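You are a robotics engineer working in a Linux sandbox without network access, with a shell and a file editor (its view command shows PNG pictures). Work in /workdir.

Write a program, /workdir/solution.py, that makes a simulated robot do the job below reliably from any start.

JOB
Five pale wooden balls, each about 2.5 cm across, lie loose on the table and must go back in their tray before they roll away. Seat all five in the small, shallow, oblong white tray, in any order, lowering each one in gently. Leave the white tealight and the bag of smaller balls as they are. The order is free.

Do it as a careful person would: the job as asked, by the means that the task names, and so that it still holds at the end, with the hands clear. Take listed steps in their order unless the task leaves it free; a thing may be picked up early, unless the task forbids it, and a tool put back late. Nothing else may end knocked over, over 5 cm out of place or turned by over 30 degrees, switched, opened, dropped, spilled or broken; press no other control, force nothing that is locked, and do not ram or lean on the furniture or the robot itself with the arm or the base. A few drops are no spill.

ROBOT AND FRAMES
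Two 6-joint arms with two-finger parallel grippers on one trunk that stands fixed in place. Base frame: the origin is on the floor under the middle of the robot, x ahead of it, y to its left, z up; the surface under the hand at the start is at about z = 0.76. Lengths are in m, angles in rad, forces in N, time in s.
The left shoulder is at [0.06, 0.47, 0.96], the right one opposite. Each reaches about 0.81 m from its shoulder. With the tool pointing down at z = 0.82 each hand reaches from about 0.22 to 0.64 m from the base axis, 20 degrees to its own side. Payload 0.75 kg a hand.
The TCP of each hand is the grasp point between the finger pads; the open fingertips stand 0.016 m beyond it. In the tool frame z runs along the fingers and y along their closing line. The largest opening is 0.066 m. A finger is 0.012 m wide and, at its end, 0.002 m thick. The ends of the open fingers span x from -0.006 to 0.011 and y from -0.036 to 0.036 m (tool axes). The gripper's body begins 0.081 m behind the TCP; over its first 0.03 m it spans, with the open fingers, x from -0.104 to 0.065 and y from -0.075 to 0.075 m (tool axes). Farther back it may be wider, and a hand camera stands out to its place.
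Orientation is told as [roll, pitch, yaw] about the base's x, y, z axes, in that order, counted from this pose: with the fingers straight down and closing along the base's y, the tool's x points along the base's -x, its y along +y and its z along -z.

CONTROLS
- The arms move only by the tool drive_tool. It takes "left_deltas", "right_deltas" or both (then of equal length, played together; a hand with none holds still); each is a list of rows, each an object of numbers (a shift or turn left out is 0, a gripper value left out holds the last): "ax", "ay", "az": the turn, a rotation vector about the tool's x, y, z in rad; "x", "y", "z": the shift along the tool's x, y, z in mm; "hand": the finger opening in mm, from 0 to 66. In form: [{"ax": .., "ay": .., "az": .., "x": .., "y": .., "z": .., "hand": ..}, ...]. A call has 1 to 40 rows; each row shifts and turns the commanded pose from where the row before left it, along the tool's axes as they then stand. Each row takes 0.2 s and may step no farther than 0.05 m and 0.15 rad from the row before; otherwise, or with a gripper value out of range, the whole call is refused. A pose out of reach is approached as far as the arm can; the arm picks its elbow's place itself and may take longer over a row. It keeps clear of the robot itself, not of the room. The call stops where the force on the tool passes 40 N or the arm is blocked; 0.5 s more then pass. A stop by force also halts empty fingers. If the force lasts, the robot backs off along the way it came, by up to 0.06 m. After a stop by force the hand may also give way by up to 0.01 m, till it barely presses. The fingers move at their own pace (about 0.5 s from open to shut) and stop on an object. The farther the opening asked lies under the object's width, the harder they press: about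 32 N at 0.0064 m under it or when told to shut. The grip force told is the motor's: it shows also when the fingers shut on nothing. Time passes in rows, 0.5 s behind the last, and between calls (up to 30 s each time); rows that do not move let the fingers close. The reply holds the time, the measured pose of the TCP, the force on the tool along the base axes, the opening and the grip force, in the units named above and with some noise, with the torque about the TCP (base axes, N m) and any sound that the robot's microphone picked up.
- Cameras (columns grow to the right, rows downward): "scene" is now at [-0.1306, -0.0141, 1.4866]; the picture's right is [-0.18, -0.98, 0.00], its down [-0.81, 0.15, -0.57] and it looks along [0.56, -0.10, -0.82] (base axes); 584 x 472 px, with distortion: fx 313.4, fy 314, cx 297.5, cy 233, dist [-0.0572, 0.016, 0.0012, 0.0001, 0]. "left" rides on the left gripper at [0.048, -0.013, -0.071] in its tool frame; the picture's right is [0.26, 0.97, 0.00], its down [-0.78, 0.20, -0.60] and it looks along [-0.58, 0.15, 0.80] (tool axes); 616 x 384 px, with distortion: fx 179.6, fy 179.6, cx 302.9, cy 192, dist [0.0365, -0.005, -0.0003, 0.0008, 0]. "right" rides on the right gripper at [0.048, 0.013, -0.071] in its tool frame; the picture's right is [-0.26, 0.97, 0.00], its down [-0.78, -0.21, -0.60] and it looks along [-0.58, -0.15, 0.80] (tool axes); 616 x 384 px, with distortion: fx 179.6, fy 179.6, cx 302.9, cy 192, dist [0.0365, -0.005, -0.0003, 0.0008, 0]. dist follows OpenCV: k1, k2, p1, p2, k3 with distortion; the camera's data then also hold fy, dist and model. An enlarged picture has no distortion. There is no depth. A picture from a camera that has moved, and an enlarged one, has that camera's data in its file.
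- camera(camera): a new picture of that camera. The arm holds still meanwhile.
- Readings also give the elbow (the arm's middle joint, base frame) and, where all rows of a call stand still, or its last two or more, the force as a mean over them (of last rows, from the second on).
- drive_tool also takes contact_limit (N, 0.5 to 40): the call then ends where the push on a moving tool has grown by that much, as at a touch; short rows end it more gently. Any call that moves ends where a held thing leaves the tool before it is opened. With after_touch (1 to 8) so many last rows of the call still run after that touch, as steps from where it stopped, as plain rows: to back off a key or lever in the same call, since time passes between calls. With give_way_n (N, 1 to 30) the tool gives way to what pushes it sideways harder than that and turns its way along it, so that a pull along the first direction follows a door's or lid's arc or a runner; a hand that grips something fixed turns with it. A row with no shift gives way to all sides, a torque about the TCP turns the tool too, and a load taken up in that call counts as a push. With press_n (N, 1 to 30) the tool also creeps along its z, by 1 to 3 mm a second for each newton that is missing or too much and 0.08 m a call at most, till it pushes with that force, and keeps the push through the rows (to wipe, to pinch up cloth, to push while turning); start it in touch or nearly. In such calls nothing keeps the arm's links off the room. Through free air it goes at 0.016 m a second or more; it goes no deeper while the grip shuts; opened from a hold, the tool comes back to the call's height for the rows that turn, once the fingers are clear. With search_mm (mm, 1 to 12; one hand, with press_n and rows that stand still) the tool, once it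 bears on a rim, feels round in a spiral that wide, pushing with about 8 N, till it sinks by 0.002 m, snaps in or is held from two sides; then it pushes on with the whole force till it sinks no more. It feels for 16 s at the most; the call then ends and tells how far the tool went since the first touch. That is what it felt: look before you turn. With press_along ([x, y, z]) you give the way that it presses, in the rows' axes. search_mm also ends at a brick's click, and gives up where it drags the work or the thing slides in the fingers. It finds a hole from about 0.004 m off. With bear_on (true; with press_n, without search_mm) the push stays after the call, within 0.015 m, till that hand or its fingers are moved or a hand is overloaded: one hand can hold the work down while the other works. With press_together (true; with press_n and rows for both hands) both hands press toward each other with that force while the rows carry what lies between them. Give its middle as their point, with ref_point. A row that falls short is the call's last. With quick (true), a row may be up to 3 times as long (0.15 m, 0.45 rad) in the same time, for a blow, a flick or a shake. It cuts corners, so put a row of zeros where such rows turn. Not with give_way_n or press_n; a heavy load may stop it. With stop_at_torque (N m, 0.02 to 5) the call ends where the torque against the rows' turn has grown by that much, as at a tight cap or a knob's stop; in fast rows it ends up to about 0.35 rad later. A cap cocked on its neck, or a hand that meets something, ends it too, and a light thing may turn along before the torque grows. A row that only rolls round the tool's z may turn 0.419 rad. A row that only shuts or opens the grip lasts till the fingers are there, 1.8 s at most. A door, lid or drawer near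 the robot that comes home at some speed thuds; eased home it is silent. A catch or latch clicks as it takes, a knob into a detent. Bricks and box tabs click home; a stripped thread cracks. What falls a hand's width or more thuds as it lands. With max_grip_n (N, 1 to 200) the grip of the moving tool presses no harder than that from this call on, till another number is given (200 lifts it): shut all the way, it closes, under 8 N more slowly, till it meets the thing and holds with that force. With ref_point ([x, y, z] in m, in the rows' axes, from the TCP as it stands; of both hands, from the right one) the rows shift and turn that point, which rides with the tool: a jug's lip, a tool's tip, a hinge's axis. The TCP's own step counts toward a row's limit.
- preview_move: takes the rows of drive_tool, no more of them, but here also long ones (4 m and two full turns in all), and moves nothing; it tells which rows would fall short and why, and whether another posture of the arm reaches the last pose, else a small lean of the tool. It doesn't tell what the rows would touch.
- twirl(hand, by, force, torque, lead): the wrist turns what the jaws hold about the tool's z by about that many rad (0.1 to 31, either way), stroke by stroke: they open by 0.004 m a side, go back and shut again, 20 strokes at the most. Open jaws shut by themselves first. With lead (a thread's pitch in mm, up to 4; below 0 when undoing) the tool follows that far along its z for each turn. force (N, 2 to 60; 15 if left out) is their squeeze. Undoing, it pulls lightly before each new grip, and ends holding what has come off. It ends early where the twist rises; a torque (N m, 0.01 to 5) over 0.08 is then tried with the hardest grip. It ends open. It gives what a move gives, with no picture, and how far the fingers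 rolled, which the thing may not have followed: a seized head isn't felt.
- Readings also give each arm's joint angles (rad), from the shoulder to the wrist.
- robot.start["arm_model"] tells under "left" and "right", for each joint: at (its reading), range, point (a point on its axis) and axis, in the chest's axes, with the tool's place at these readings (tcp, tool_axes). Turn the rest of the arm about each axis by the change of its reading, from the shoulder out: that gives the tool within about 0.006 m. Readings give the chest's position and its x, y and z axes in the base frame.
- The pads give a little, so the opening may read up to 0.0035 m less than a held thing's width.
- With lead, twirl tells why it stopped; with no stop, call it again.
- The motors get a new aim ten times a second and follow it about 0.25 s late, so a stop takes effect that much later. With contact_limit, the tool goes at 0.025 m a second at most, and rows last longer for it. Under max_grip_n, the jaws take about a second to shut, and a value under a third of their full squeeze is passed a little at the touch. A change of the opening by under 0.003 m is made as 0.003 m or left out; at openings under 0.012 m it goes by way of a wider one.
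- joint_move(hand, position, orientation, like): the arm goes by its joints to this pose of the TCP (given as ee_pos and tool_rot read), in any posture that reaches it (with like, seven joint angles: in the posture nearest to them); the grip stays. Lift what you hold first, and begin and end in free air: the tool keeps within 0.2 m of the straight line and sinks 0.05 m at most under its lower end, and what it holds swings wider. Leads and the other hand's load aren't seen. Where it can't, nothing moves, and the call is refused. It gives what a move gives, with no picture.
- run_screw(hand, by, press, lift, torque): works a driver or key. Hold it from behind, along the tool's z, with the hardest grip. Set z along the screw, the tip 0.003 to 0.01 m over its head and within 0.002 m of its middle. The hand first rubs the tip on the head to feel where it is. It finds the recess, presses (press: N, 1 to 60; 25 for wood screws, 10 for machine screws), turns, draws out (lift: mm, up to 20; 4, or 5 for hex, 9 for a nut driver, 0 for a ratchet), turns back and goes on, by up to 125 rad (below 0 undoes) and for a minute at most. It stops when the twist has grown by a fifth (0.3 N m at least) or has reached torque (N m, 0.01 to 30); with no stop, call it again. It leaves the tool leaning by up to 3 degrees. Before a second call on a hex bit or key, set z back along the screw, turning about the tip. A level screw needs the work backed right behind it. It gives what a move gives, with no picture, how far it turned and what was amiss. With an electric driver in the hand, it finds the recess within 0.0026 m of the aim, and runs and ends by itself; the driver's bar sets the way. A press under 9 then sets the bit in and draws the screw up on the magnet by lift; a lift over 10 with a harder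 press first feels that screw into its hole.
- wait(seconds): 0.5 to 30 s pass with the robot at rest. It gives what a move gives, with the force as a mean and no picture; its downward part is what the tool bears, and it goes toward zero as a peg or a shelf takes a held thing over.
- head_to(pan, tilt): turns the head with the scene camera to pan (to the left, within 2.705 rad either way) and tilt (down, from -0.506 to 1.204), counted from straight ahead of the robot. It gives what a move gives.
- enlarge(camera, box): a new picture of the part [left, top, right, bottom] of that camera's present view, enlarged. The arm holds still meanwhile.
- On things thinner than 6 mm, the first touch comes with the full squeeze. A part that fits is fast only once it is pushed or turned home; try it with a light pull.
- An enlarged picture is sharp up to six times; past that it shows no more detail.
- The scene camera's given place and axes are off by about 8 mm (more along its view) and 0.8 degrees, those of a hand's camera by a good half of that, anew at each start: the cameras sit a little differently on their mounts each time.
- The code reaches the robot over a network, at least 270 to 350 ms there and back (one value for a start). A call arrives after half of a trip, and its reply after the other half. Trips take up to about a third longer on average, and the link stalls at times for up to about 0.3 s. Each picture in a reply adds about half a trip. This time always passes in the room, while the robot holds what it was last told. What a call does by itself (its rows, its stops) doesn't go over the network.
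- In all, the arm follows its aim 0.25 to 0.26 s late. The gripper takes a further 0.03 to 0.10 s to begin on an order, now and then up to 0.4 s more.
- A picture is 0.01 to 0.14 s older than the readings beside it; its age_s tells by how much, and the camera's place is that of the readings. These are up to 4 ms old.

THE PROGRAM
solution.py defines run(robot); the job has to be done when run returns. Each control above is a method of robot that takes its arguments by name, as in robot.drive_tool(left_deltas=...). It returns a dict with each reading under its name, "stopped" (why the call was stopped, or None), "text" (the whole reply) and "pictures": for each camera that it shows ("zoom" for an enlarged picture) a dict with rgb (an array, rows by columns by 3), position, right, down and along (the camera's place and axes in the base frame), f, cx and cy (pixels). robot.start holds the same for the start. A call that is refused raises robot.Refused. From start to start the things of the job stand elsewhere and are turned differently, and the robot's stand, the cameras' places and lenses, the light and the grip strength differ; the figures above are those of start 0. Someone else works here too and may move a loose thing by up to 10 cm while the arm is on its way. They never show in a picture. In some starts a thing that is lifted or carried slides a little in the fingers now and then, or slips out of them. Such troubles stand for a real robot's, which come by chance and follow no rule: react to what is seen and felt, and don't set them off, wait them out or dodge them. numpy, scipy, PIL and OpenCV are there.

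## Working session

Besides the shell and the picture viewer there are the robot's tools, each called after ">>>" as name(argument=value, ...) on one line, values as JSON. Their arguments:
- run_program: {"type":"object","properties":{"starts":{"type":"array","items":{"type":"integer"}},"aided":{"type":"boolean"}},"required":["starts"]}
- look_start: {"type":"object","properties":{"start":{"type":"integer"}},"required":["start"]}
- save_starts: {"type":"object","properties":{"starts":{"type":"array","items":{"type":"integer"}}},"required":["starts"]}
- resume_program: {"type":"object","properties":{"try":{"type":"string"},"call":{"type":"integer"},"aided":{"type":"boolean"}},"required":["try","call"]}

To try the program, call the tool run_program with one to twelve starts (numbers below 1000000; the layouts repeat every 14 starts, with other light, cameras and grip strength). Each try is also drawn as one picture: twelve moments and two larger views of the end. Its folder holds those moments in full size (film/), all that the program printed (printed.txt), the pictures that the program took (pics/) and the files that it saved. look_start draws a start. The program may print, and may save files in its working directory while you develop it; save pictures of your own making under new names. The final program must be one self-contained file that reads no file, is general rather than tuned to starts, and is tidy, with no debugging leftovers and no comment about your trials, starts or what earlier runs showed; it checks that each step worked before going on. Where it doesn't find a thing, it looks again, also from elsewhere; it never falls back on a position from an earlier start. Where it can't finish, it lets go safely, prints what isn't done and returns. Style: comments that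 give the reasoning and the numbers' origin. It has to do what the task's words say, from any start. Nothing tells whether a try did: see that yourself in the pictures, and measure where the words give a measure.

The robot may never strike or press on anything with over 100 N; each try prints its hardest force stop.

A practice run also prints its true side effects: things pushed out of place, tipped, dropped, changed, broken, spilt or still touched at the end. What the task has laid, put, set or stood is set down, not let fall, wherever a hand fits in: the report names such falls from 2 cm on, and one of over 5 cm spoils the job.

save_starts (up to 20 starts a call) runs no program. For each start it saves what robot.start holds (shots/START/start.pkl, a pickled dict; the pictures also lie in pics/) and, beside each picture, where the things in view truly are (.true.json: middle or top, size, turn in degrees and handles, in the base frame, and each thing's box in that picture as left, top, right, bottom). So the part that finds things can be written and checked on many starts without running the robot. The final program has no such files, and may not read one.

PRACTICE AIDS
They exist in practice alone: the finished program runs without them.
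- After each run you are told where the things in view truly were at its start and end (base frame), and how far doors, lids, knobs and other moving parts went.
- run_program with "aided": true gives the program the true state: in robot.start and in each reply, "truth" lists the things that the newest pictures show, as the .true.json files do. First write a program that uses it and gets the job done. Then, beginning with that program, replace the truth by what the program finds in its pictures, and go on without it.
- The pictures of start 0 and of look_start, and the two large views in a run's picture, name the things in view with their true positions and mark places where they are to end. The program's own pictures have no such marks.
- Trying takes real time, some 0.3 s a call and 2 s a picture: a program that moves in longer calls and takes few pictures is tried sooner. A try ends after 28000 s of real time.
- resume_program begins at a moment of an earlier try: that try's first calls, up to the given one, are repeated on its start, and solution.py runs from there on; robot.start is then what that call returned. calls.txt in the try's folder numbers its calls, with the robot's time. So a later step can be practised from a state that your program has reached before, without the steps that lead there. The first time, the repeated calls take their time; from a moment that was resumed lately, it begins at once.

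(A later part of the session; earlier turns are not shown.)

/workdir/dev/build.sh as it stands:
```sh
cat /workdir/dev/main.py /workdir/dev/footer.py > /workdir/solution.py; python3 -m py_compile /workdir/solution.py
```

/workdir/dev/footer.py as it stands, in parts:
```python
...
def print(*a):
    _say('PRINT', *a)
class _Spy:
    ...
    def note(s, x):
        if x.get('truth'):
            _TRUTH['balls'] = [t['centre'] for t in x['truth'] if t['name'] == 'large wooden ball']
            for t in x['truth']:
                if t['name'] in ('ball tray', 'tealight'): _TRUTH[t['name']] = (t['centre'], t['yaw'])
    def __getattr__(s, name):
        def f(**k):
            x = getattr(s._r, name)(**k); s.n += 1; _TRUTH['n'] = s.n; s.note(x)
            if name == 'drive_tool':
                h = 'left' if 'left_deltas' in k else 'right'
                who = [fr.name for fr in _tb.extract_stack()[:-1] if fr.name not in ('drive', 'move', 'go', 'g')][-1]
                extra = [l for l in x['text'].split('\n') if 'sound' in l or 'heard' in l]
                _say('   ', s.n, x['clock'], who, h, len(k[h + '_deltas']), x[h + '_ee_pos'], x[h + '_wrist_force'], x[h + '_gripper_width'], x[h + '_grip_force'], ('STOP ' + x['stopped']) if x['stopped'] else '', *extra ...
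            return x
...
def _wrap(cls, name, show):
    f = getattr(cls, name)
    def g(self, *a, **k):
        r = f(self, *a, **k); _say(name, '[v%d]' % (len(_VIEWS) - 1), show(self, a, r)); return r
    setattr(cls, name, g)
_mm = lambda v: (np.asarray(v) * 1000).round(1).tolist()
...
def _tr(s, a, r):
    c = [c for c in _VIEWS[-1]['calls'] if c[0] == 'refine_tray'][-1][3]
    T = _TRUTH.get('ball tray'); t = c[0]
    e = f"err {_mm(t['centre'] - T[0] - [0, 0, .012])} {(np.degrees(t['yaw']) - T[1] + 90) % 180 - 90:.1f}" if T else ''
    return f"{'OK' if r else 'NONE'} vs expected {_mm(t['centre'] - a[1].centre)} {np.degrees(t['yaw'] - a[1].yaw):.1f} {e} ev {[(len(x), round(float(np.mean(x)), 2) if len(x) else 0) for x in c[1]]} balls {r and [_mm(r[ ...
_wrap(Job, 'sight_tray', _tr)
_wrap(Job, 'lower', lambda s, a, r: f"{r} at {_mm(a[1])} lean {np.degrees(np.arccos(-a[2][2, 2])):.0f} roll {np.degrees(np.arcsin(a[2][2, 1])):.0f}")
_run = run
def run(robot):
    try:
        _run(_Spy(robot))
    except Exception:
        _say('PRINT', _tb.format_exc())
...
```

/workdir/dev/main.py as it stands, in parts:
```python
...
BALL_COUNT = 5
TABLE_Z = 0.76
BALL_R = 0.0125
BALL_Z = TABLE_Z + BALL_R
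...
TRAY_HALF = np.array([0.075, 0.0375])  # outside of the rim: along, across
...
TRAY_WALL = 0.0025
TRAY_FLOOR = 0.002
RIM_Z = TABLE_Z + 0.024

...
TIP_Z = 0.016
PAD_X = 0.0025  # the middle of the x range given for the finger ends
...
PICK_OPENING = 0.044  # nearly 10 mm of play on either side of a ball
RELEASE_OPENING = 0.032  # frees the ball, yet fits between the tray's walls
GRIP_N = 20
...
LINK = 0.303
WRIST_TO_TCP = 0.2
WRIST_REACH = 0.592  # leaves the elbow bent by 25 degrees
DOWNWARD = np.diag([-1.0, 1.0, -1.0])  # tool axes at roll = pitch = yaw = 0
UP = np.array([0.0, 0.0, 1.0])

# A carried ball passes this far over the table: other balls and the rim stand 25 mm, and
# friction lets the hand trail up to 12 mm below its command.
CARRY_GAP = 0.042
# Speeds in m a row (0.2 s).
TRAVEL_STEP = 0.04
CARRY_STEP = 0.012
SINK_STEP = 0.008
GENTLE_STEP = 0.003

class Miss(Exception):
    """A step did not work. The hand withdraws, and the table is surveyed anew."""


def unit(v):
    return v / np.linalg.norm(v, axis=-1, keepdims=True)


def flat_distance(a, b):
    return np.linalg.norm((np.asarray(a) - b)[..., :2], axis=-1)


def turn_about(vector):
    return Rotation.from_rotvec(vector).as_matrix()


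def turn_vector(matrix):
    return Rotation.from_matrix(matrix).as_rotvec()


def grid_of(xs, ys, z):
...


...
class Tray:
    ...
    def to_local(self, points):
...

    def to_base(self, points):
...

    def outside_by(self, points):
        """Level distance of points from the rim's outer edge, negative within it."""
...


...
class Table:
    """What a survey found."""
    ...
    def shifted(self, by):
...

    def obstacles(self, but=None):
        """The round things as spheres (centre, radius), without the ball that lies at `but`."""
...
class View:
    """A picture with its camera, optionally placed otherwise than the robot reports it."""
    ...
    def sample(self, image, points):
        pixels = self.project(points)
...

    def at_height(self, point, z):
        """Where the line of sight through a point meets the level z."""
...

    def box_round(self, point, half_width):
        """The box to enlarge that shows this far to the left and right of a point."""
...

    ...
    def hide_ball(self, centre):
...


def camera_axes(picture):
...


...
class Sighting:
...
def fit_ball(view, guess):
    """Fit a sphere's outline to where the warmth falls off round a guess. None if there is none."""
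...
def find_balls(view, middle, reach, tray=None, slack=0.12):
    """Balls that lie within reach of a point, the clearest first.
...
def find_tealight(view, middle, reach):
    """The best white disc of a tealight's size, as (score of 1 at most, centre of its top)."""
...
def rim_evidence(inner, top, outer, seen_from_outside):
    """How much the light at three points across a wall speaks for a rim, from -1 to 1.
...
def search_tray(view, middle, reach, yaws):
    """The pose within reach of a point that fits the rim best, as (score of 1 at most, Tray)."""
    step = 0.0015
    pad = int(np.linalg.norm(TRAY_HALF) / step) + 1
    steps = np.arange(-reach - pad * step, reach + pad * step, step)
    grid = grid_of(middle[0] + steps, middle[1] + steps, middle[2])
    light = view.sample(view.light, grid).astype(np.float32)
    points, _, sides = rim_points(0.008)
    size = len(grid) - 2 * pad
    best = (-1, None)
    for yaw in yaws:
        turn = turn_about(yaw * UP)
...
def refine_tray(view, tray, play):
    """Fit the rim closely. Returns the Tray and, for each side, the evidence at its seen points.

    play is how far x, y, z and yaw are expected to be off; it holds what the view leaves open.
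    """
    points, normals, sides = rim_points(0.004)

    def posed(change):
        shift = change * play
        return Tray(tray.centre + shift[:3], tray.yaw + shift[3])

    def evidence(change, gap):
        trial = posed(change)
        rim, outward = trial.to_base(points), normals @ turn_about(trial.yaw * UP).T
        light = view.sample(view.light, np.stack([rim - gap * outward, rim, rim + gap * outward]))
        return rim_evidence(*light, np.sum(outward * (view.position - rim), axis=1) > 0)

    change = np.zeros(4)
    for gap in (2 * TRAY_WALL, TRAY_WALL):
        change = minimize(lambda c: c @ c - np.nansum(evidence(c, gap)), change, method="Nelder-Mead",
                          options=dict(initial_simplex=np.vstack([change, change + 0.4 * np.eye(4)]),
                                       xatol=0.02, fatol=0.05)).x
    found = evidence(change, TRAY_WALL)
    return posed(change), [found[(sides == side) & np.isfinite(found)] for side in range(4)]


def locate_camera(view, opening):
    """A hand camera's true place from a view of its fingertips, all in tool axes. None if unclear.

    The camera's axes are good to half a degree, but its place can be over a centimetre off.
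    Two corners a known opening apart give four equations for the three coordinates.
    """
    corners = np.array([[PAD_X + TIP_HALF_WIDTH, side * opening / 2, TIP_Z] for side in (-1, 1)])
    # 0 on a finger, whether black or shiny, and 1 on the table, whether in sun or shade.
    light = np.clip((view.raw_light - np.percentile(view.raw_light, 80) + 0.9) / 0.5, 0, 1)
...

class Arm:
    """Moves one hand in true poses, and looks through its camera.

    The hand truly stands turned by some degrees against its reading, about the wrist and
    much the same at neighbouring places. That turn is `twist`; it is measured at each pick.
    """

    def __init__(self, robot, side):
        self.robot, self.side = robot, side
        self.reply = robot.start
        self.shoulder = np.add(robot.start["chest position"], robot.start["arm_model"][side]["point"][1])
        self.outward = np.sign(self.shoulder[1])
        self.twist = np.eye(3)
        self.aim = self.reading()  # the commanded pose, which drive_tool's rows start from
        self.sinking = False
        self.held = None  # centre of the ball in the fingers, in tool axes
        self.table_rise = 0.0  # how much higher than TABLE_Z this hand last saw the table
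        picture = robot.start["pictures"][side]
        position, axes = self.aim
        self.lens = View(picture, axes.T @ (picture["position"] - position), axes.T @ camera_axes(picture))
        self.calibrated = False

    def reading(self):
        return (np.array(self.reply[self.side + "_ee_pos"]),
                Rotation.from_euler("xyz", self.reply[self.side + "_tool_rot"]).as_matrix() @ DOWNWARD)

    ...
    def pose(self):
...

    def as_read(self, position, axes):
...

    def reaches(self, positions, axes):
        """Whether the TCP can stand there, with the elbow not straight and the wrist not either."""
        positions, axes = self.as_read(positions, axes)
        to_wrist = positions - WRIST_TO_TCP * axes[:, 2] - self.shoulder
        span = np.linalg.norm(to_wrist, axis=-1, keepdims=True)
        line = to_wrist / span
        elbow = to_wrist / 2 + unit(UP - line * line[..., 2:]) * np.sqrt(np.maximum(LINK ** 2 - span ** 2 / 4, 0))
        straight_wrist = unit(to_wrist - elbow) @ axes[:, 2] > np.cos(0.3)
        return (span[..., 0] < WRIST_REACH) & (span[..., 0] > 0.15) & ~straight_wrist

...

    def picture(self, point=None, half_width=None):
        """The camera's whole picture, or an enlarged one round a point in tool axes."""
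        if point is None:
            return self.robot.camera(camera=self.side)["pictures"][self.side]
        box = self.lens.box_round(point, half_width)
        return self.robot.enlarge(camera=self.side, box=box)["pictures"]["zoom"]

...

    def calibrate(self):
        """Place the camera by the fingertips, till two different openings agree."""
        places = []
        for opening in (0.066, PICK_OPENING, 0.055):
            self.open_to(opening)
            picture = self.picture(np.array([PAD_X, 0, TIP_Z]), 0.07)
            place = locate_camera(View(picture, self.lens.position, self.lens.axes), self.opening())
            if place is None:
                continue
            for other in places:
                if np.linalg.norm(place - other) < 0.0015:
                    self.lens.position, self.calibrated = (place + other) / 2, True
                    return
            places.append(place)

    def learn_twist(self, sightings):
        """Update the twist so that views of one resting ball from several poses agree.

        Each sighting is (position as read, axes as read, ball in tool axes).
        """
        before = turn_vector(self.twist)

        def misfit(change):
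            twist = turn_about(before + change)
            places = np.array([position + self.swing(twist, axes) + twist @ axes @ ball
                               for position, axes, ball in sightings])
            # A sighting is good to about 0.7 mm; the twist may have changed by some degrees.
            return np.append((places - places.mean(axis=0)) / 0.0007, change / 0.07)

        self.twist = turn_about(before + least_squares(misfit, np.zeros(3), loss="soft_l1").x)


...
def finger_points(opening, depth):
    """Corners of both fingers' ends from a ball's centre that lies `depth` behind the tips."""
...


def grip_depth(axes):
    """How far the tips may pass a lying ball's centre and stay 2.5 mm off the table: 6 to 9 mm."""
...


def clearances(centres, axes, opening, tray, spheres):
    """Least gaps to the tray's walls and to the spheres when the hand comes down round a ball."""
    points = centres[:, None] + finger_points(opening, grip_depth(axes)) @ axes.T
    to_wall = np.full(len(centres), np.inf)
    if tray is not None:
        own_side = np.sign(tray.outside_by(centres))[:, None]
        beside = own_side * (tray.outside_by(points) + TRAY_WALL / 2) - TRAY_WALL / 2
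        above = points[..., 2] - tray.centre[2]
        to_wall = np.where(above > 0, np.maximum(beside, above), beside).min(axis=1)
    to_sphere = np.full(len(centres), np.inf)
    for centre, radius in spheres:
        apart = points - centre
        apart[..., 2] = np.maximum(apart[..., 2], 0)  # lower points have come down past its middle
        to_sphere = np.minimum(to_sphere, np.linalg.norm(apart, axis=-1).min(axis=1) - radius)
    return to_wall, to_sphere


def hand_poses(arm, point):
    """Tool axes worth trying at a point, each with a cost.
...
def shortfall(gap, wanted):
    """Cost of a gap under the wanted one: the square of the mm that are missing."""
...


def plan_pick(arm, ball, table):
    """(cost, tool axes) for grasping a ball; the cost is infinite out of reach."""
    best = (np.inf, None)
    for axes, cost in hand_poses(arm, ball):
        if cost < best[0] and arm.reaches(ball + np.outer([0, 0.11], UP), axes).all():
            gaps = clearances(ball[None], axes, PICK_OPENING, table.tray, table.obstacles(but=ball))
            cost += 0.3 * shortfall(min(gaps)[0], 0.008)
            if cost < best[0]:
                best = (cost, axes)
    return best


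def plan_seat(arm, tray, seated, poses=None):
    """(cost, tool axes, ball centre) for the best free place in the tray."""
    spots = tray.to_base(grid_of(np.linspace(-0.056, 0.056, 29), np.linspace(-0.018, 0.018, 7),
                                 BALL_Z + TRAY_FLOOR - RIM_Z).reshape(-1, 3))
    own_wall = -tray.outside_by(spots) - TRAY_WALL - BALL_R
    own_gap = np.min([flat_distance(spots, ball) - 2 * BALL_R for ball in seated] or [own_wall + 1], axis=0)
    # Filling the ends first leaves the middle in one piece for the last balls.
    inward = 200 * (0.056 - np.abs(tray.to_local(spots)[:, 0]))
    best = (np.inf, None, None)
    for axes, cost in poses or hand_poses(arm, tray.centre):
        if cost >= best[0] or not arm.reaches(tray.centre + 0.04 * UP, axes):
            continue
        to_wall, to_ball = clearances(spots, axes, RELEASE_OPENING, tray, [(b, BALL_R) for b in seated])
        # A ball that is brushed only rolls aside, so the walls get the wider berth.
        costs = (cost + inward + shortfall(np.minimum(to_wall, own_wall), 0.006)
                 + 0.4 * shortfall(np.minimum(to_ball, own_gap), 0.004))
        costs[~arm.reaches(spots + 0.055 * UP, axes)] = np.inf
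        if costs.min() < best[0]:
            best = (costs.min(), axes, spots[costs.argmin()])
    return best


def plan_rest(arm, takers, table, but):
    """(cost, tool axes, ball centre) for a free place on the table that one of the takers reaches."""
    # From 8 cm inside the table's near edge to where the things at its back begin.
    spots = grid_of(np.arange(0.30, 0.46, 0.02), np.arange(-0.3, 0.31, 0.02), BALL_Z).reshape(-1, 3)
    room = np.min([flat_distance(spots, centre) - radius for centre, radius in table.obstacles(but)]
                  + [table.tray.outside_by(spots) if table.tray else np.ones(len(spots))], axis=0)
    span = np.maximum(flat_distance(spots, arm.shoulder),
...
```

View /workdir/tmp.png

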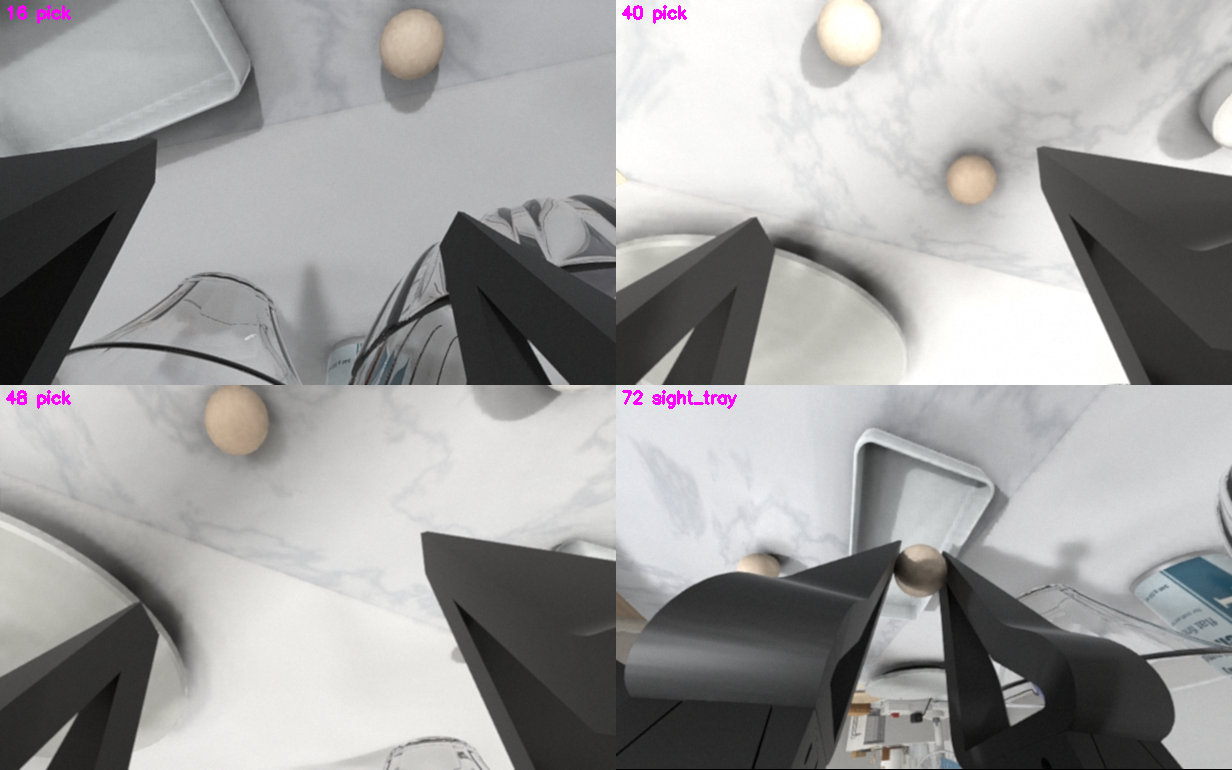

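```bash
cd /workdir/dev && python3 - <<'EOF'
s=open('main.py').read()
def rep(a,b,cnt=1):
    global s
    assert s.count(a)>=1,a
    s=s.replace(a,b)
def between(a,b,new):
    global s
    i=s.index(a); j=s.index(b,i) if b else len(s)
    s=s[:i]+new+s[j:]
rep("TRAY_FLOOR = 0.002\n","TRAY_FLOOR = 0.0035\n")
rep("""WRIST_REACH = 0.592  # leaves the elbow bent by 25 degrees
""","""# Near full stretch the joints' friction reads as force: 28 N with the wrist 0.555 m from
# the shoulder, and the 40 N that stop a move at 0.59 m.
WRIST_EASY, WRIST_REACH = 0.555, 0.58
# Friction makes each joint trail its command by this angle. A shoulder that lifts the arm
# trails by more, in proportion to how far out the hand is.
JOINT_LAG = np.array([0.003, 0.017, 0, 0.008, 0.002, 0.0045, 0.003])
LIFTING_LAG_PER_M = 0.047
""")
between("# A carried ball passes","# Speeds in m","""# A carried ball passes this far over the table: clear of the 25 mm of other balls and the
# rim, yet so low that it has little way to fall if it slips.
CARRY_GAP = 0.039
""")
rep("    step = 0.0015\n    pad","    step = max(0.001, reach / 120)\n    pad")
between("    def evidence(change, gap):","    return posed(change), [found","""    def evidence(change):
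        trial = posed(change)
        rim, outward = trial.to_base(points), normals @ turn_about(trial.yaw * UP).T
        light = view.sample(view.light, np.stack([rim - TRAY_WALL * outward, rim, rim + TRAY_WALL * outward]))
        return rim_evidence(*light, np.sum(outward * (view.position - rim), axis=1) > 0)

    change = minimize(lambda c: c @ c - np.nansum(evidence(c)), np.zeros(4), method="Nelder-Mead",
                      options=dict(initial_simplex=np.vstack([np.zeros(4), 0.3 * np.eye(4)]), xatol=0.02, fatol=0.05)).x
    found = evidence(change)
""")
between("    def __init__(self, robot, side):","    def reading(self):","""    def __init__(self, robot, side):
        self.robot, self.side = robot, side
        self.reply = robot.start
        self.model = robot.start["arm_model"][side]
        self.shoulder = np.add(robot.start["chest position"], self.model["point"][1])
        self.outward = np.sign(self.shoulder[1])
        self.twist = np.eye(3)
        self.ways = np.zeros(len(JOINT_LAG))  # which way each joint last turned
        self.held = None  # centre of the ball in the fingers, in tool axes
        self.table_rise = 0.0  # how much higher than TABLE_Z this hand last saw the table
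        picture = robot.start["pictures"][side]
        position, axes = self.reading()
        self.lens = View(picture, axes.T @ (picture["position"] - position), axes.T @ camera_axes(picture))
        self.calibrated = False

""")
between("    def reaches(self, positions, axes):","    def picture(self",'''    def strain(self, positions, axes):
        """Cost of standing there: 0 with the elbow well bent, infinite with it or the wrist straight."""
        positions, axes = self.as_read(positions, axes)
        to_wrist = positions - WRIST_TO_TCP * axes[:, 2] - self.shoulder
        span = np.linalg.norm(to_wrist, axis=-1, keepdims=True)
        line = to_wrist / span
        elbow = to_wrist / 2 + unit(UP - line * line[..., 2:]) * np.sqrt(np.maximum(LINK ** 2 - span ** 2 / 4, 0))
        bent_wrist = unit(to_wrist - elbow) @ axes[:, 2] < np.cos(0.3)
        stretch = np.maximum(span[..., 0] - WRIST_EASY, 0) / (WRIST_REACH - WRIST_EASY)
        return np.where((stretch < 1) & (span[..., 0] > 0.15) & bent_wrist, 2 * stretch ** 2, np.inf)

    def jacobian(self, angles):
        """How the TCP shifts and turns (rows) with each joint (columns), by arm_model."""
        turn, shift, axes, points = np.eye(3), np.zeros(3), [], []
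        for axis, point, change in zip(self.model["axis"], self.model["point"], angles - self.model["at"]):
            axes.append(turn @ axis)
            points.append(turn @ point + shift)
            turn = turn @ turn_about(np.multiply(axis, change))
            shift = points[-1] - turn @ point
        return np.hstack([np.cross(axes, turn @ self.model["tcp"] + shift - points), axes]).T

    def command_for(self, position, axes, jacobian):
        """The pose to command so that friction leaves the hand at this one, as read."""
        lags = JOINT_LAG * self.ways
        if self.ways[1] < 0:
            lags[1] = -LIFTING_LAG_PER_M * np.linalg.norm(jacobian[:3, 0])
        lag = jacobian @ lags
        return position + lag[:3], turn_about(lag[3:]) @ axes

    def drive(self, rows, **options):
        self.reply = self.robot.drive_tool(**{self.side + "_deltas": rows}, **options)
        if self.held is not None and self.opening() < 1.4 * BALL_R:
            self.held = None
        return self.reply["stopped"]

    def move(self, position, axes, step=TRAVEL_STEP):
        """Go straight to a pose. Returns why the hand did not get there, or None.

        A joint that turns back stands still till its command has crossed the whole lag,
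        which would swing the hand aside by up to 1 cm and drop it by up to 3. So wherever
        a joint turns back, an extra row takes up its lag first.
        """
        goal, goal_axes = self.as_read(position, axes)
        here, here_axes = self.reading()
        way = np.append(goal - here, turn_vector(goal_axes @ here_axes.T))
        # Slow moves turn slowly too; 0.12 rad a row stays under drive_tool's limit.
        count = int(max(np.linalg.norm(way[:3]) / step, np.linalg.norm(way[3:]) / min(0.12, 6 * step))) + 1
        angles = np.array(self.reply[self.side + "_joint angles"])
        jacobian = self.jacobian(angles)
        commands = [self.command_for(here, here_axes, jacobian)]
        for _ in range(count):
            rates = np.linalg.lstsq(jacobian, way, rcond=0.01)[0]
            turning_back = (np.abs(rates) > 0.002) & (np.sign(rates) != self.ways)  # less is a reading's step
            if turning_back.any():
                self.ways[turning_back] = np.sign(rates[turning_back])
                commands.append(self.command_for(here, here_axes, jacobian))
            angles = angles + rates / count
            jacobian = self.jacobian(angles)
            here, here_axes = here + way[:3] / count, turn_about(way[3:] / count) @ here_axes
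            commands.append(self.command_for(here, here_axes, jacobian))
        rows = [row((end - start) @ start_axes, turn_vector(start_axes.T @ end_axes))
                for (start, start_axes), (end, end_axes) in zip(commands, commands[1:])]
        for first in range(0, len(rows), 40):
            stopped = self.drive(rows[first:first + 40])
            if stopped:
                self.ways[:] = 0  # a stop puts the command where the hand is
                return stopped
        return "it fell short" if np.linalg.norm(self.reading()[0] - goal) > 0.03 else None

    def go(self, position, axes, step=TRAVEL_STEP):
        """A move that has to arrive, with whatever the hand held."""
        holding = self.held is not None
        stopped = self.move(position, axes, step)
        if holding and self.held is None:
            raise Miss("the ball slipped out of the fingers")
        if stopped:
            raise Miss(f"the {self.side} hand did not arrive: {stopped}")

    def open_to(self, opening):
        self.held = None
        self.drive([{"hand": opening * 1000}])

    def rise(self, z, step):
        position, axes = self.pose()
        if position[2] < z:
            self.move(position + (z - position[2]) * UP, axes, step)

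    def park(self):
        """Up and out to the side, from where the arm hides nothing of the table's middle."""
        self.rise(TABLE_Z + 0.11, 2 * SINK_STEP)
        for _ in range(2):
            if not self.move(self.shoulder + [0.24, 0.02 * self.outward, 0.04], self.twist @ DOWNWARD):
                break

''')
between("    def calibrate(self):","    def learn_twist",'''    def calibrate(self):
        """Place the camera by the fingertips, seen against the table's bare front, till two views agree."""
        places = []
        for y, opening in zip((0.33, 0.3, 0.27, 0.24, 0.21, 0.18), (0.066, 0.044, 0.055) * 2):
            self.go(np.array([0.29, y * self.outward, TABLE_Z + 0.12]), DOWNWARD)
            self.open_to(opening)
            picture = self.picture(np.array([PAD_X, 0, TIP_Z]), 0.07)
            place = locate_camera(View(picture, self.lens.position, self.lens.axes), self.opening())
            if place is None:
                continue
            for other in places:
                if np.linalg.norm(place - other) < 0.0015:
                    self.lens.position, self.calibrated = (place + other) / 2, True
                    return
            places.append(place)
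        raise Miss(f"the {self.side} camera does not show the fingertips clearly")

''')
rep('''class Arm:
''','''def row(shift, turn=(0, 0, 0)):
    """A row for drive_tool from a shift and a turn in tool axes."""
    return dict(zip(("x", "y", "z", "ax", "ay", "az"), map(float, (*shift * 1000, *turn))))


class Arm:
''')
between("def plan_pick(arm, ball, table):",None,'''def plan_pick(arm, ball, table):
    """(cost, tool axes) for grasping a ball; the cost is infinite out of reach."""
    best = (np.inf, None)
    for axes, cost in hand_poses(arm, ball):
        if cost < best[0]:
            cost += arm.strain(ball + np.outer([0, 0.085], UP), axes).max()
        if cost < best[0]:
            gaps = clearances(ball[None], axes, PICK_OPENING, table.tray, table.obstacles(but=ball))
            cost += 0.3 * shortfall(min(gaps)[0], 0.008)
        if cost < best[0]:
            best = (cost, axes)
    return best


def plan_seat(arm, table, near=None):
    """(cost, tool axes, ball centre) for the best free place in the tray, with axes near the given ones."""
    best, tray = (np.inf, None, None), table.tray
    if tray is None:
        return best
    spots = tray.to_base(grid_of(np.linspace(-0.056, 0.056, 29), np.linspace(-0.018, 0.018, 7),
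                                 BALL_Z + TRAY_FLOOR - RIM_Z).reshape(-1, 3))
    own_wall = -tray.outside_by(spots) - TRAY_WALL - BALL_R
    own_gap = np.min([flat_distance(spots, ball) - 2 * BALL_R for ball in table.seated] or [own_wall + 1], axis=0)
    # Filling the ends first leaves the middle in one piece for the last balls.
    inward = 200 * (0.056 - np.abs(tray.to_local(spots)[:, 0]))
    for axes, cost in hand_poses(arm, tray.centre):
        if near is not None:
            cost += 10 * np.linalg.norm(turn_vector(axes.T @ near))
        if cost >= best[0] or np.isinf(arm.strain(lookout(tray, axes), axes)):
            continue
        to_wall, to_ball = clearances(spots, axes, RELEASE_OPENING, tray, [(ball, BALL_R) for ball in table.seated])
        # A ball that is brushed only rolls aside, so the walls get the wider berth.
        costs = (cost + inward + arm.strain(spots + CARRY_GAP * UP, axes)
                 + shortfall(np.minimum(to_wall, own_wall), 0.006) + 0.4 * shortfall(np.minimum(to_ball, own_gap), 0.004))
        if costs.min() < best[0]:
            best = (costs.min(), axes, spots[costs.argmin()])
    return best


def lookout(tray, axes):
    """Where to hold a ball over the tray so that its near corner lies in the 6 cm that the camera sees."""
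    back = unit(axes[:, 0] * [1, 1, 0])
    extent = np.abs(tray.to_local(tray.centre + back)[:2]) @ TRAY_HALF
    return tray.centre + max(extent - 0.04, 0) * back + (BALL_Z + CARRY_GAP - RIM_Z) * UP


def plan_rest(arm, taker, table):
    """(tool axes, ball centre) for a free place on the table that both arms reach, or Nones."""
    # From 8 cm inside the table's near edge to where the things at its back begin.
    spots = grid_of(np.arange(0.30, 0.46, 0.02), np.arange(-0.3, 0.31, 0.02), BALL_Z).reshape(-1, 3)
    room = np.min([flat_distance(spots, centre) - radius for centre, radius in table.obstacles()]
                  + [table.tray.outside_by(spots) if table.tray else np.ones(len(spots))], axis=0)
    span = np.maximum(flat_distance(spots, arm.shoulder), flat_distance(spots, taker.shoulder))
    # Up to 0.58 m from the shoulder a hand needs no more than its usual lean.
    costs = 0.02 * shortfall(room, 0.06) + 0.005 * shortfall(-span, -0.58) + 0.002 * shortfall(spots[:, 0], 0.36)
    for spot in spots[np.argsort(costs)[:10]]:
        axes = plan_pick(arm, spot, table)[1]
        if axes is not None:
            return axes, spot
    return None, None


# ---------------------------------------------------------------- the job

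class Job:
    def __init__(self, robot):
        self.robot = robot
        self.arms = [Arm(robot, side) for side in ("left", "right")]
        self.head = None  # the scene camera's whole view
        self.landmarks = []  # (arm, place by the head camera, how far from there the arm saw it)
        self.failures = []  # (arm, place) of each attempt that went wrong

    # -- surveying

    def look_by_head(self, point, half_width):
        return View(self.robot.enlarge(camera="scene", box=self.head.box_round(point, half_width))["pictures"]["zoom"])

    def look_by_hand(self, point, half_width):
        """The same from the nearer hand, which sees behind things and into the tray."""
        arm = min(self.arms, key=lambda one: flat_distance(point, one.shoulder))
        shift = self.offset(arm, point)
        axes = plan_pick(arm, point + shift, Table())[1]
        if axes is None:
            return self.look_by_head(point, half_width)
        # What lies 15 cm ahead of the TCP is in the middle of the view above the fingers.
        arm.move(point + shift - 0.15 * axes[:, 2], axes)
        view = arm.look(point + shift, half_width)
        view.position = view.position - shift
        arm.park()
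        return view

    def survey(self, look, tiles):
        """Look over the table in overlapping pictures, given as (x, y, half width)."""
        table, trays, tealights, sightings = Table(), [], [], []
        for x, y, half_width in tiles:
            middle = np.array([x, y, BALL_Z])
            view = look(middle, half_width)
            trays.append(search_tray(view, np.array([x, y, RIM_Z]), 0.18, np.radians(range(0, 180, 3))))
            tealights.append(find_tealight(view, middle, 0.22))
            sightings += [(ball.arc, view.at_height(ball.centre, BALL_Z)) for ball in find_balls(view, middle, 0.27)]
        # A whole rim scores 0.8, veins and shadows up to 0.2.
        score, tray = max(trays, key=lambda found: found[0])
        if score > 0.35:
            view = look(tray.centre, 0.13)
            table.tray = fit_tray(view, tray, 0.02, 0)[0]
            places = balls_by_tray(view, table.tray)
            table.seated = [place for place in places if table.tray.outside_by(place) < 0]
            sightings += [(0, place - TRAY_FLOOR * UP) for place in places]
        for _, place in sorted(sightings, key=lambda found: -found[0]):
            outside = table.tray is None or table.tray.outside_by(place) > 0
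            if outside and all(flat_distance(place, other) > 1.5 * BALL_R for other in table.loose):
                table.loose.append(place)
        score, tealight = max(tealights, key=lambda found: found[0])
        if score > 0.5:
            table.tealight = tealight
        return table

    def offset(self, arm, place):
        """How far from the head camera's place this arm will find a thing, by the nearest landmark."""
        known = [(flat_distance(place, at) + (0 if by is arm else 0.15), shift) for by, at, shift in self.landmarks]
        return min(reversed(known), key=lambda mark: mark[0])[1] if known else np.zeros(3)

    def seen_by(self, arm, table, place):
        """The survey as this arm will find it round a place."""
        return table.shifted(self.offset(arm, place) + arm.table_rise * UP)

    # -- picking

    def sight_ball(self, arm, expected, reach):
        """The ball nearest to where one is expected, by the hand's camera."""
        balls = find_balls(arm.look(expected, 1.6 * (reach + BALL_R)), expected, reach, slack=0.2)
        if not balls:
            raise Miss("the ball is no longer where it was")
        return min((ball.centre for ball in balls), key=lambda centre: flat_distance(centre, expected))

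    def approach(self, arm, place, table):
        """Come down to 3.5 cm over a ball, and learn the twist on the way. Returns where the ball is."""
        expected = ball = place + self.offset(arm, place)
        axes = plan_pick(arm, ball, table.shifted(ball - place))[1]
        if axes is None:
            raise Miss("the ball is out of reach")
        # The first view is taken from 3 cm to the side, so that the views show the twist
        # about all three axes. Unmeasured, it and the head camera can add up to 5 cm.
        aside = 0.03 * unit(np.cross(ball - arm.shoulder, UP)) * arm.outward
        sightings = []
        for away, reach in ((0.085 * UP + aside, 0.055), (0.07 * UP, 0.018), (0.035 * UP, 0.012)):
            arm.go(grasp_point(ball, axes) + away, axes, SINK_STEP if sightings else TRAVEL_STEP)
            ball = self.sight_ball(arm, ball, reach)
            position, true_axes = arm.pose()
            sightings.append((*arm.reading(), (ball - position) @ true_axes))
        arm.learn_twist(sightings)
        position, true_axes = arm.pose()
        ball = position + true_axes @ sightings[-1][2]
        # The head camera is off by up to 3 cm, but by much the same at neighbouring places.
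        if flat_distance(ball, expected) > (0.02 if self.landmarks else 0.04):
            raise Miss("the ball has been moved")
        return ball

    def pick(self, arm, place, table):
        """Grasp the ball that the survey shows at a place, and lift it."""
        if not arm.calibrated:
            arm.calibrate()
        arm.open_to(PICK_OPENING)
        ball = self.approach(arm, place, table)
        axes = plan_pick(arm, ball, table.shifted(ball - place))[1]
        if axes is None:
            raise Miss("the ball is out of reach")
        for _ in range(3):
            if arm.pose()[0][2] < ball[2] + 0.02 or np.linalg.norm(turn_vector(arm.pose()[1].T @ axes)) > 0.04:
                arm.go(grasp_point(ball, axes) + 0.045 * UP, axes, 2 * SINK_STEP)
            # At 26 mm the tips are still above the ball; at 12 mm they stand on both sides of it.
            for height, step in ((0.026, SINK_STEP), (0.012, SINK_STEP), (0, GENTLE_STEP)):
                arm.go(grasp_point(ball, axes) + height * UP, axes, step)
                ball = self.sight_ball(arm, ball, 0.012)
            position, true_axes = arm.pose()
            # The pads are 13 mm wide there. Along y the closing fingers centre the ball.
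            if (np.abs((grasp_point(ball, axes) - position) @ true_axes) < [0.0025, 0.003, 0.002]).all():
                break
        else:
            raise Miss("the fingers could not be centred on the ball")
        arm.table_rise = ball[2] - BALL_Z
        self.landmarks.append((arm, place, (ball - place) * [1, 1, 0]))
        arm.drive([{"hand": 0}], max_grip_n=GRIP_N)
        if not 1.6 * BALL_R < arm.opening() < 2.2 * BALL_R:  # the pads give by up to 3.5 mm
            arm.open_to(PICK_OPENING)
            raise Miss("the fingers did not close on the ball")
        arm.held = (ball - position) @ true_axes * [1, 0, 1]

    # -- setting down

    def carry(self, arm, over, axes):
        """Bring the held ball over a point, low and slowly, so that it has little way to fall."""
        z = BALL_Z + arm.table_rise + CARRY_GAP
        position, now = arm.pose()
        low = z - (position + now @ arm.held)[2]
        if low > 0.006:
            arm.go(position + low * UP, now, SINK_STEP)
        arm.go(np.array([over[0], over[1], z]) - axes @ arm.held, axes, CARRY_STEP)

    def check_held(self, arm):
        """See where the ball sits in the fingers now: it may have slid."""
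        view = View(arm.picture(arm.held, 0.03), arm.lens.position, arm.lens.axes)
        ball = fit_ball(view, arm.held)
        if ball is not None and ball.arc > 0.3 and np.linalg.norm(ball.centre - arm.held) < 0.012:
            arm.held = ball.centre * [1, 0, 1]

    def lower(self, arm, centre, axes, opening):
        """Lower the held ball till it rests with its centre there, let go and rise."""
        self.check_held(arm)
        # If a fingertip is lower than the ball's underside, it is the tip that lands.
        tips = finger_points(opening, TIP_Z - arm.held[2]) @ axes.T
        landing = centre + max(-tips[:, 2].min() - BALL_R, 0) * UP - axes @ arm.held
        arm.go(landing + 0.027 * UP, axes, SINK_STEP)  # lined up just above the rim
        # The force reading is mostly friction, so a touch is told by the hand staying behind.
        # The soft joints make about a newton of each mm, so short steps keep it light.
        for height, behind in ((0.017, 0.004), (0.008, 0.004), (-0.002, 0.002), (-0.005, 0.002), (-0.008, 0.002)):
            arm.go(landing + height * UP, axes, GENTLE_STEP)
            above = arm.pose()[0][2] - landing[2]
            if above - height > behind:
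                arm.drive([row((above - height) * UP @ arm.reading()[1])])  # take the push back
                break
        if above > 0.01:
            raise Miss("something is in the way under the ball")
        position = arm.pose()[0]
        arm.open_to(opening)
        for height in (0.01, 0.04):
            arm.move(position + height * UP, axes, SINK_STEP)

    def sight_tray(self, arm, expected, reach):
        """The tray by the hand's camera, the balls seen in it, and whether an end and a long side were clear."""
        position, axes = arm.pose()
        ball = position + axes @ arm.held
        view = arm.look(ball + axes @ [0.03, 0, 0.02], 0.11)
        view.hide_ball(ball)
        tray, clear = fit_tray(view, expected, reach, 0.002)
        seated = [place for place in balls_by_tray(view, tray) if tray.outside_by(place) < 0]
        return tray, seated, clear

    def seat(self, arm, table):
        """Set the held ball into the tray."""
        around = table.tray and self.seen_by(arm, table, table.tray.centre)
        axes = around and plan_seat(arm, around)[1]
        if axes is None:
            raise Miss("the tray is out of sight or reach")
        self.carry(arm, lookout(around.tray, axes), axes)
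        tray, near, clear = self.sight_tray(arm, around.tray, 0.05)
        if not clear.all():
            raise Miss("the tray is no longer where it was")
        if flat_distance(tray.centre, around.tray.centre) < 0.015:
            self.landmarks.append((arm, table.tray.centre, (tray.centre - table.tray.centre) * [1, 1, 0]))
        # The fingers hide the tray's far part; there the survey tells where the balls are.
        surveyed = [tray.to_base(table.tray.to_local(ball)) for ball in table.seated]
        seated = near + [ball for ball in surveyed if all(flat_distance(ball, other) > BALL_R for other in near)]
        _, axes, spot = plan_seat(arm, Table(tray, seated=seated), axes)
        if axes is None:
            raise Miss("the tray is out of reach")
        self.carry(arm, spot, axes)
        again, _, clear = self.sight_tray(arm, tray, 0.007)
        if not clear.any():
            raise Miss("the tray is no longer where it was")
        # Lengthwise and across, only what was clearly seen corrects the place.
        local = tray.to_local(spot)
        local[:2] += clear * (tray.to_local(again.to_base(local)) - local)[:2]
        spot = tray.to_base(local)
        spot[2] = BALL_Z + arm.table_rise + TRAY_FLOOR
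        self.lower(arm, spot, axes, RELEASE_OPENING)

    def rest(self, arm, taker, table):
        """Set the held ball down on a free part of the table."""
        axes, spot = plan_rest(arm, taker, table)
        if axes is None:
            raise Miss("there is no free place for the ball")
        spot = spot + self.offset(arm, spot) + arm.table_rise * UP
        self.carry(arm, spot, axes)
        self.lower(arm, spot, axes, PICK_OPENING)

    def deliver(self, arm, taker, table):
        """Bring the held ball into the tray or to a taker, and failing that onto the table."""
        for attempt in range(5):
            try:
                if attempt:
                    # Carry it out of the head camera's way, but stay over the table, and look again.
                    aside = np.array([0.34, np.clip(arm.pose()[0][1] + 0.25 * arm.outward, -0.5, 0.36), BALL_Z])
                    self.carry(arm, aside, min(hand_poses(arm, aside), key=lambda pose: pose[1])[0])
                    table = self.survey(self.look_by_head, FRONT_TILES)
                if taker is None and attempt < 3:
                    return self.seat(arm, table)
                return self.rest(arm, taker or arm, table)
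            except Miss as miss:
                if arm.held is None:
                    raise
                print(f"Looking again: {miss}.")
        raise Miss("the ball could not be set down")

    def let_go(self, arm):
        """The last resort for a held ball: sink till something bears it, and open."""
        position, axes = arm.pose()
        arm.drive([row(-GENTLE_STEP * UP @ axes)] * int((position[2] - BALL_Z + 0.03) / GENTLE_STEP), contact_limit=12)
        arm.ways[:] = 0
        arm.open_to(RELEASE_OPENING)

    # -- the whole

    def choose(self, table):
        """The easiest next move as (arm, ball, the arm to pass it to or None), or None."""
        if table.tray is None:
            return None
        seat_cost = {arm: plan_seat(arm, self.seen_by(arm, table, table.tray.centre))[0] for arm in self.arms}
        options = []
        for arm, other in (self.arms, self.arms[::-1]):
            for index, ball in enumerate(table.loose):
                failed = sum(by is arm and flat_distance(ball, at) < 0.02 for by, at in self.failures)
                if failed >= 3:
                    continue
                around = self.seen_by(arm, table, ball)
                cost = plan_pick(arm, around.loose[index], around)[0] + 15 * failed
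                options.append((cost + seat_cost[arm], arm, ball, None))
                # Passing a ball on means grasping it twice, so it has to be clearly easier.
                if seat_cost[other] < seat_cost[arm]:
                    options.append((cost + seat_cost[other] + 12, arm, ball, other))
        best = min(options, key=lambda option: option[0], default=(np.inf,))
        return best[1:] if np.isfinite(best[0]) else None

    def next_move(self):
        """Survey ever more thoroughly till the job is seen to be done or there is a move to make."""
        for look, tiles in ((self.look_by_head, FRONT_TILES), (self.look_by_head, FINE_TILES),
                            (self.look_by_hand, FINE_TILES)):
            table = self.survey(look, tiles)
            if len(table.seated) >= BALL_COUNT:
                break
            move = self.choose(table)
            if move:
                return table, move
        return table, None

    def run(self):
        for arm in self.arms:
            arm.park()
        self.robot.head_to(pan=0.0, tilt=0.95)  # the table's front lies across the picture's middle
        self.head = View(self.robot.camera(camera="scene")["pictures"]["scene"])
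        for moves_left in range(5 * BALL_COUNT, -1, -1):
            table, move = self.next_move()
            if move is None or not moves_left:
                break
            arm, ball, taker = move
            try:
                self.pick(arm, ball, table)
                table.loose = [other for other in table.loose if other is not ball]
                self.deliver(arm, taker, table)
            except (Miss, self.robot.Refused) as miss:
                print(f"Trying again: {miss}.")
                self.failures.append((arm, ball))
                self.landmarks.clear()  # one of them may be what misled the hand
                if arm.held is not None:
                    self.let_go(arm)
            arm.park()
        if len(table.seated) >= BALL_COUNT:
            print("All five balls lie in the tray.")
        elif table.tray is None:
            print("Not done: the tray was not found.")
        else:
            print(f"Not done: {len(table.seated)} of the five balls are seen in the tray, "
                  f"and {len(table.loose)} on the table could not be moved there.")


def run(robot):
    Job(robot).run()
''')
rep('''def clearances(''','''def grasp_point(ball, axes):
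    """Where the TCP stands when the pads hold a lying ball in their middle."""
    return ball - axes @ [PAD_X, 0, TIP_Z - grip_depth(axes)]


def clearances(''')
rep('''def locate_camera(''','''def fit_tray(view, guess, reach, z_play):
    """The tray within reach of a guess, and whether an end and whether a long side are clearly seen."""
    yaws = guess.yaw + np.radians(range(-10, 11, 2)) * (1 if reach > 0.01 else 0.4)
    tray, evidence = refine_tray(view, search_tray(view, guess.centre, reach, yaws)[1], [0.004, 0.004, z_play, 0.03])
    clear = np.array([len(side) >= 5 and side.mean() > 0.45 for side in evidence])
    return tray, clear.reshape(2, 2).any(axis=1)


def balls_by_tray(view, tray):
    """Where balls lie in the tray or close beside it, at the height of its floor."""
    middle = tray.centre + (BALL_Z + TRAY_FLOOR - RIM_Z) * UP
    return [view.at_height(ball.centre, middle[2]) for ball in find_balls(view, middle, 0.09, tray, 0.15)]


def locate_camera(''')
rep('''

class Miss(''','''
# Pictures of a survey as (x, y, half width): the table's front within the arms' reach, and
# a closer and wider look for when something is missing.
FRONT_TILES = [(0.41, y, 0.27) for y in (0.4, 0.14, -0.14, -0.4)]
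FINE_TILES = [(x, y, 0.2) for y in (0.5, 0.3, 0.1, -0.1, -0.3, -0.5) for x in (0.33, 0.48)]


class Miss(''')
open('main.py','w').write(s)

f=open('footer.py').read()
f=f.replace("""        if x.get('truth'):
""","""        _TRUTH['raw'] = x.get('truth')
        if x.get('truth'):
""")
f=f.replace("""*extra)
""","""*extra)
                _TRUTH['last'] = x
""").replace("_TRUTH['last'] = x","pass")
f=f.replace("""_wrap(Job, 'sight_tray', _tr)""","""_wrap(Job, 'sight_tray', _tr)
_mv = Arm.move
def g(self, position, axes, *a):
    r = _mv(self, position, axes, *a); p, ax = self.pose()
    _LINES[-1] += f" | off {_mm(p - position)} {np.degrees(np.linalg.norm(turn_vector(ax.T @ axes))):.1f}"
    return r
Arm.move = g""")
f=f.replace("""f"{'OK' if r else 'NONE'} vs""","""f"{r[2]} vs""").replace("""_wrap(Job, 'lower', lambda s, a, r: f"{r} at""","""_wrap(Job, 'lower', lambda s, a, r: f"at""")
f=f.replace("x[h + '_wrist_force'], ","'F%.0f' % np.linalg.norm(x[h + '_wrist_force']), ")
open('footer.py','w').write(f)
EOF
sh build.sh && cat t7.py
```

```text
import sys,time; sys.path.insert(0,'dev')
import pickle,numpy as np
from main import *
class R: start=pickle.load(open('shots/0/start.pkl','rb'))
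J=Job(R)
np.set_printoptions(precision=1,suppress=True)
for c,yaw in (((.467,-.144),102),((.449,.002),98),((.436,-.243),-2),((.4,-.06),8),((.413,.053),60),((.421,-.072),85)):
  tray=Tray(np.array([*c,RIM_Z]),np.radians(yaw))
  for arm in J.arms:
    seated=[];o=[];t=time.time()
    for k in range(5):
        cost,ax,sp=plan_seat(arm,tray,seated)
        if ax is None: break
        w,b=clearances(sp[None],ax,RELEASE_OPENING,tray,[(b,BALL_R) for b in seated])
        g=min([flat_distance(sp,s)-.025 for s in seated]+[b[0],.099])
        seated.append(sp);o.append('(%.0f,%.0f) c%.0f l%.0f r%.0f w%.0f b%.0f|'%(*tray.to_local(sp)[:2]*1000,cost,np.degrees(np.arccos(-ax[2,2])),np.degrees(np.arcsin(ax[2,1])),w[0]*1000,g*1000))
    if o:print(c,arm.side,*o,round(time.time()-t,1))
```

>>> run_program(starts=[5], aided=true)

```text
start 5: the program ran to its end; ended at 2418 s after 1366 calls; force stops 0; side effects: none; picture: runs/009_start5/film.png
truly, at the start (base frame, m): large wooden ball middle [0.477, 0.149, 0.772], turned -23.0 degrees; ball tray middle [0.449, 0.002, 0.772], turned 98.0 degrees; large wooden ball middle [0.379, 0.173, 0.772], turned 131.0 degrees; large wooden ball middle [0.431, -0.241, 0.772], turned 48.0 degrees; large wooden ball middle [0.38, -0.313, 0.772], turned -67.0 degrees; large wooden ball middle [0.351, -0.051, 0.772], turned -39.0 degrees; tealight middle [0.354, -0.14, 0.768], turned -90.0 degrees; turntable plate middle [0.628, -0.342, 0.782], turned to 0.0 degrees (shut 0.0, open 360.0); black can trigger middle [0.721, 0.113, 0.96], turned to -0.0 degrees (shut 0.0, open 17.0); flared bowl middle [0.64, -0.01, 0.807], turned -90.0 degrees; ribbed bowl middle [0.638, 0.202, 0.804], turned -90.0 degrees; bag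 of wooden balls middle [0.646, 0.222, 0.776], its own corners [[0.58, 0.18, 0.774], [0.643, 0.145, 0.77], [0.707, 0.253, 0.802], [0.643, 0.289, 0.805]], 86% lying open; black spray paint can middle [0.726, 0.082, 0.874], turned -81.0 degrees; round wooden plaque middle [0.55, -0.55, 0.766], turned -70.0 degrees
truly, at the end (base frame, m): large wooden ball middle [0.455, 0.295, 0.772], turned -17.0 degrees; ball tray middle [0.444, 0.002, 0.772], turned 97.0 degrees; large wooden ball middle [0.439, 0.057, 0.776], turned 92.0 degrees; large wooden ball middle [0.45, -0.007, 0.776], turned 76.0 degrees; large wooden ball middle [0.415, 0.05, 0.776], turned -38.0 degrees; large wooden ball middle [0.455, -0.047, 0.776], turned -1.0 degrees; round wooden plaque middle [0.55, -0.55, 0.766], turned -70.0 degrees; sanding block middle [0.545, -0.685, 0.775], turned -15.0 degrees; turntable plate middle [0.628, -0.342, 0.782], turned to 0.0 degrees (shut 0.0, open 360.0); tealight middle [0.354, -0.14, 0.768], turned -90.0 degrees; outlet switch middle [0.672, -0.611, 0.798], turned to 14.0 degrees (shut -14.0, open 14.0)
truly, parts that move: turntable plate turns from 0 (shut) to 360 (open) degrees: 0 at the start, 0 to 0 on the way, 0 at the end; black can trigger turns from 0 (shut) to 17 (open) degrees: -0 at the start, -0 to -0 on the way, -0 at the end; outlet switch turns from -14 (shut) to 14 (open) degrees: 14 at the start, 14 to 14 on the way, 14 at the end; wire stand turns from 0 (shut) to 60 (open) degrees: -0 at the start, -0 to -0 on the way, -0 at the end; glue gun trigger turns from 0 (shut) to 18 (open) degrees: -0 at the start, -0 to -0 on the way, -0 at the end
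 was.
Looking again: the tray is no longer where it was.
Looking again: the tray is no longer where it was.
Looking again: the tray is no longer where it was.
Looking again: the tray is no longer where it was.
Looking again: the tray is no longer where it was.
Looking again: the tray is no longer where it was.
Looking again: the tray is no longer where it was.
Looking again: the tray is no longer where it was.
Looking again: the tray is no longer where it was.
Looking again: the tray is no longer where it was.
Looking again: the tray is no longer where it was.
Looking again: the tray is no longer where it was.
Looking again: the tray is no longer where it was.
Looking again: the tray is no longer where it was.
Looking again: the tray is no longer where it was.
Looking again: the tray is no longer where it was.
Looking again: the tray is no longer where it was.
Looking again: the tray is no longer where it was.
Looking again: the tray is no longer where it was.
Looking again: the tray is no longer where it was.
Looking again: the tray is no longer where it was.
Looking again: the tray is no longer where it was.
Looking again: the tray is no longer where it was.
Looking again: the tray is no longer where it was.
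Looking again: the tray is no longer where it was.
Looking again: the tray is no longer where it was.
Looking again: the tray is no longer where it was.
Looking again: the tray is no longer where it was.
Looking again: the tray is no longer where it was.
Looking again: the tray is no longer where it was.
Looking again: the tray is no longer where it was.
Looking again: the tray is no longer where it was.
Looking again: the tray is no longer where it was.
Looking again: the tray is no longer where it was.
Looking again: the tray is no longer where it was.
Looking again: the tray is no longer where it was.
Looking again: the tray is no longer where it was.
Looking again: the tray is no longer where it was.
Looking again: the tray is no longer where it was.
Looking again: the tray is no longer where it was.
Looking again: the tray is no longer where it was.
Looking again: the tray is no longer where it was.
Looking again: the tray is no longer where it was.
Looking again: the tray is no longer where it was.
Looking again: the tray is no longer where it was.
Looking again: the tray is no longer where it was.
Looking again: the tray is no longer where it was.
Not done: 4 of the five balls are seen in the tray, and 1 on the table could not be moved there.
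```

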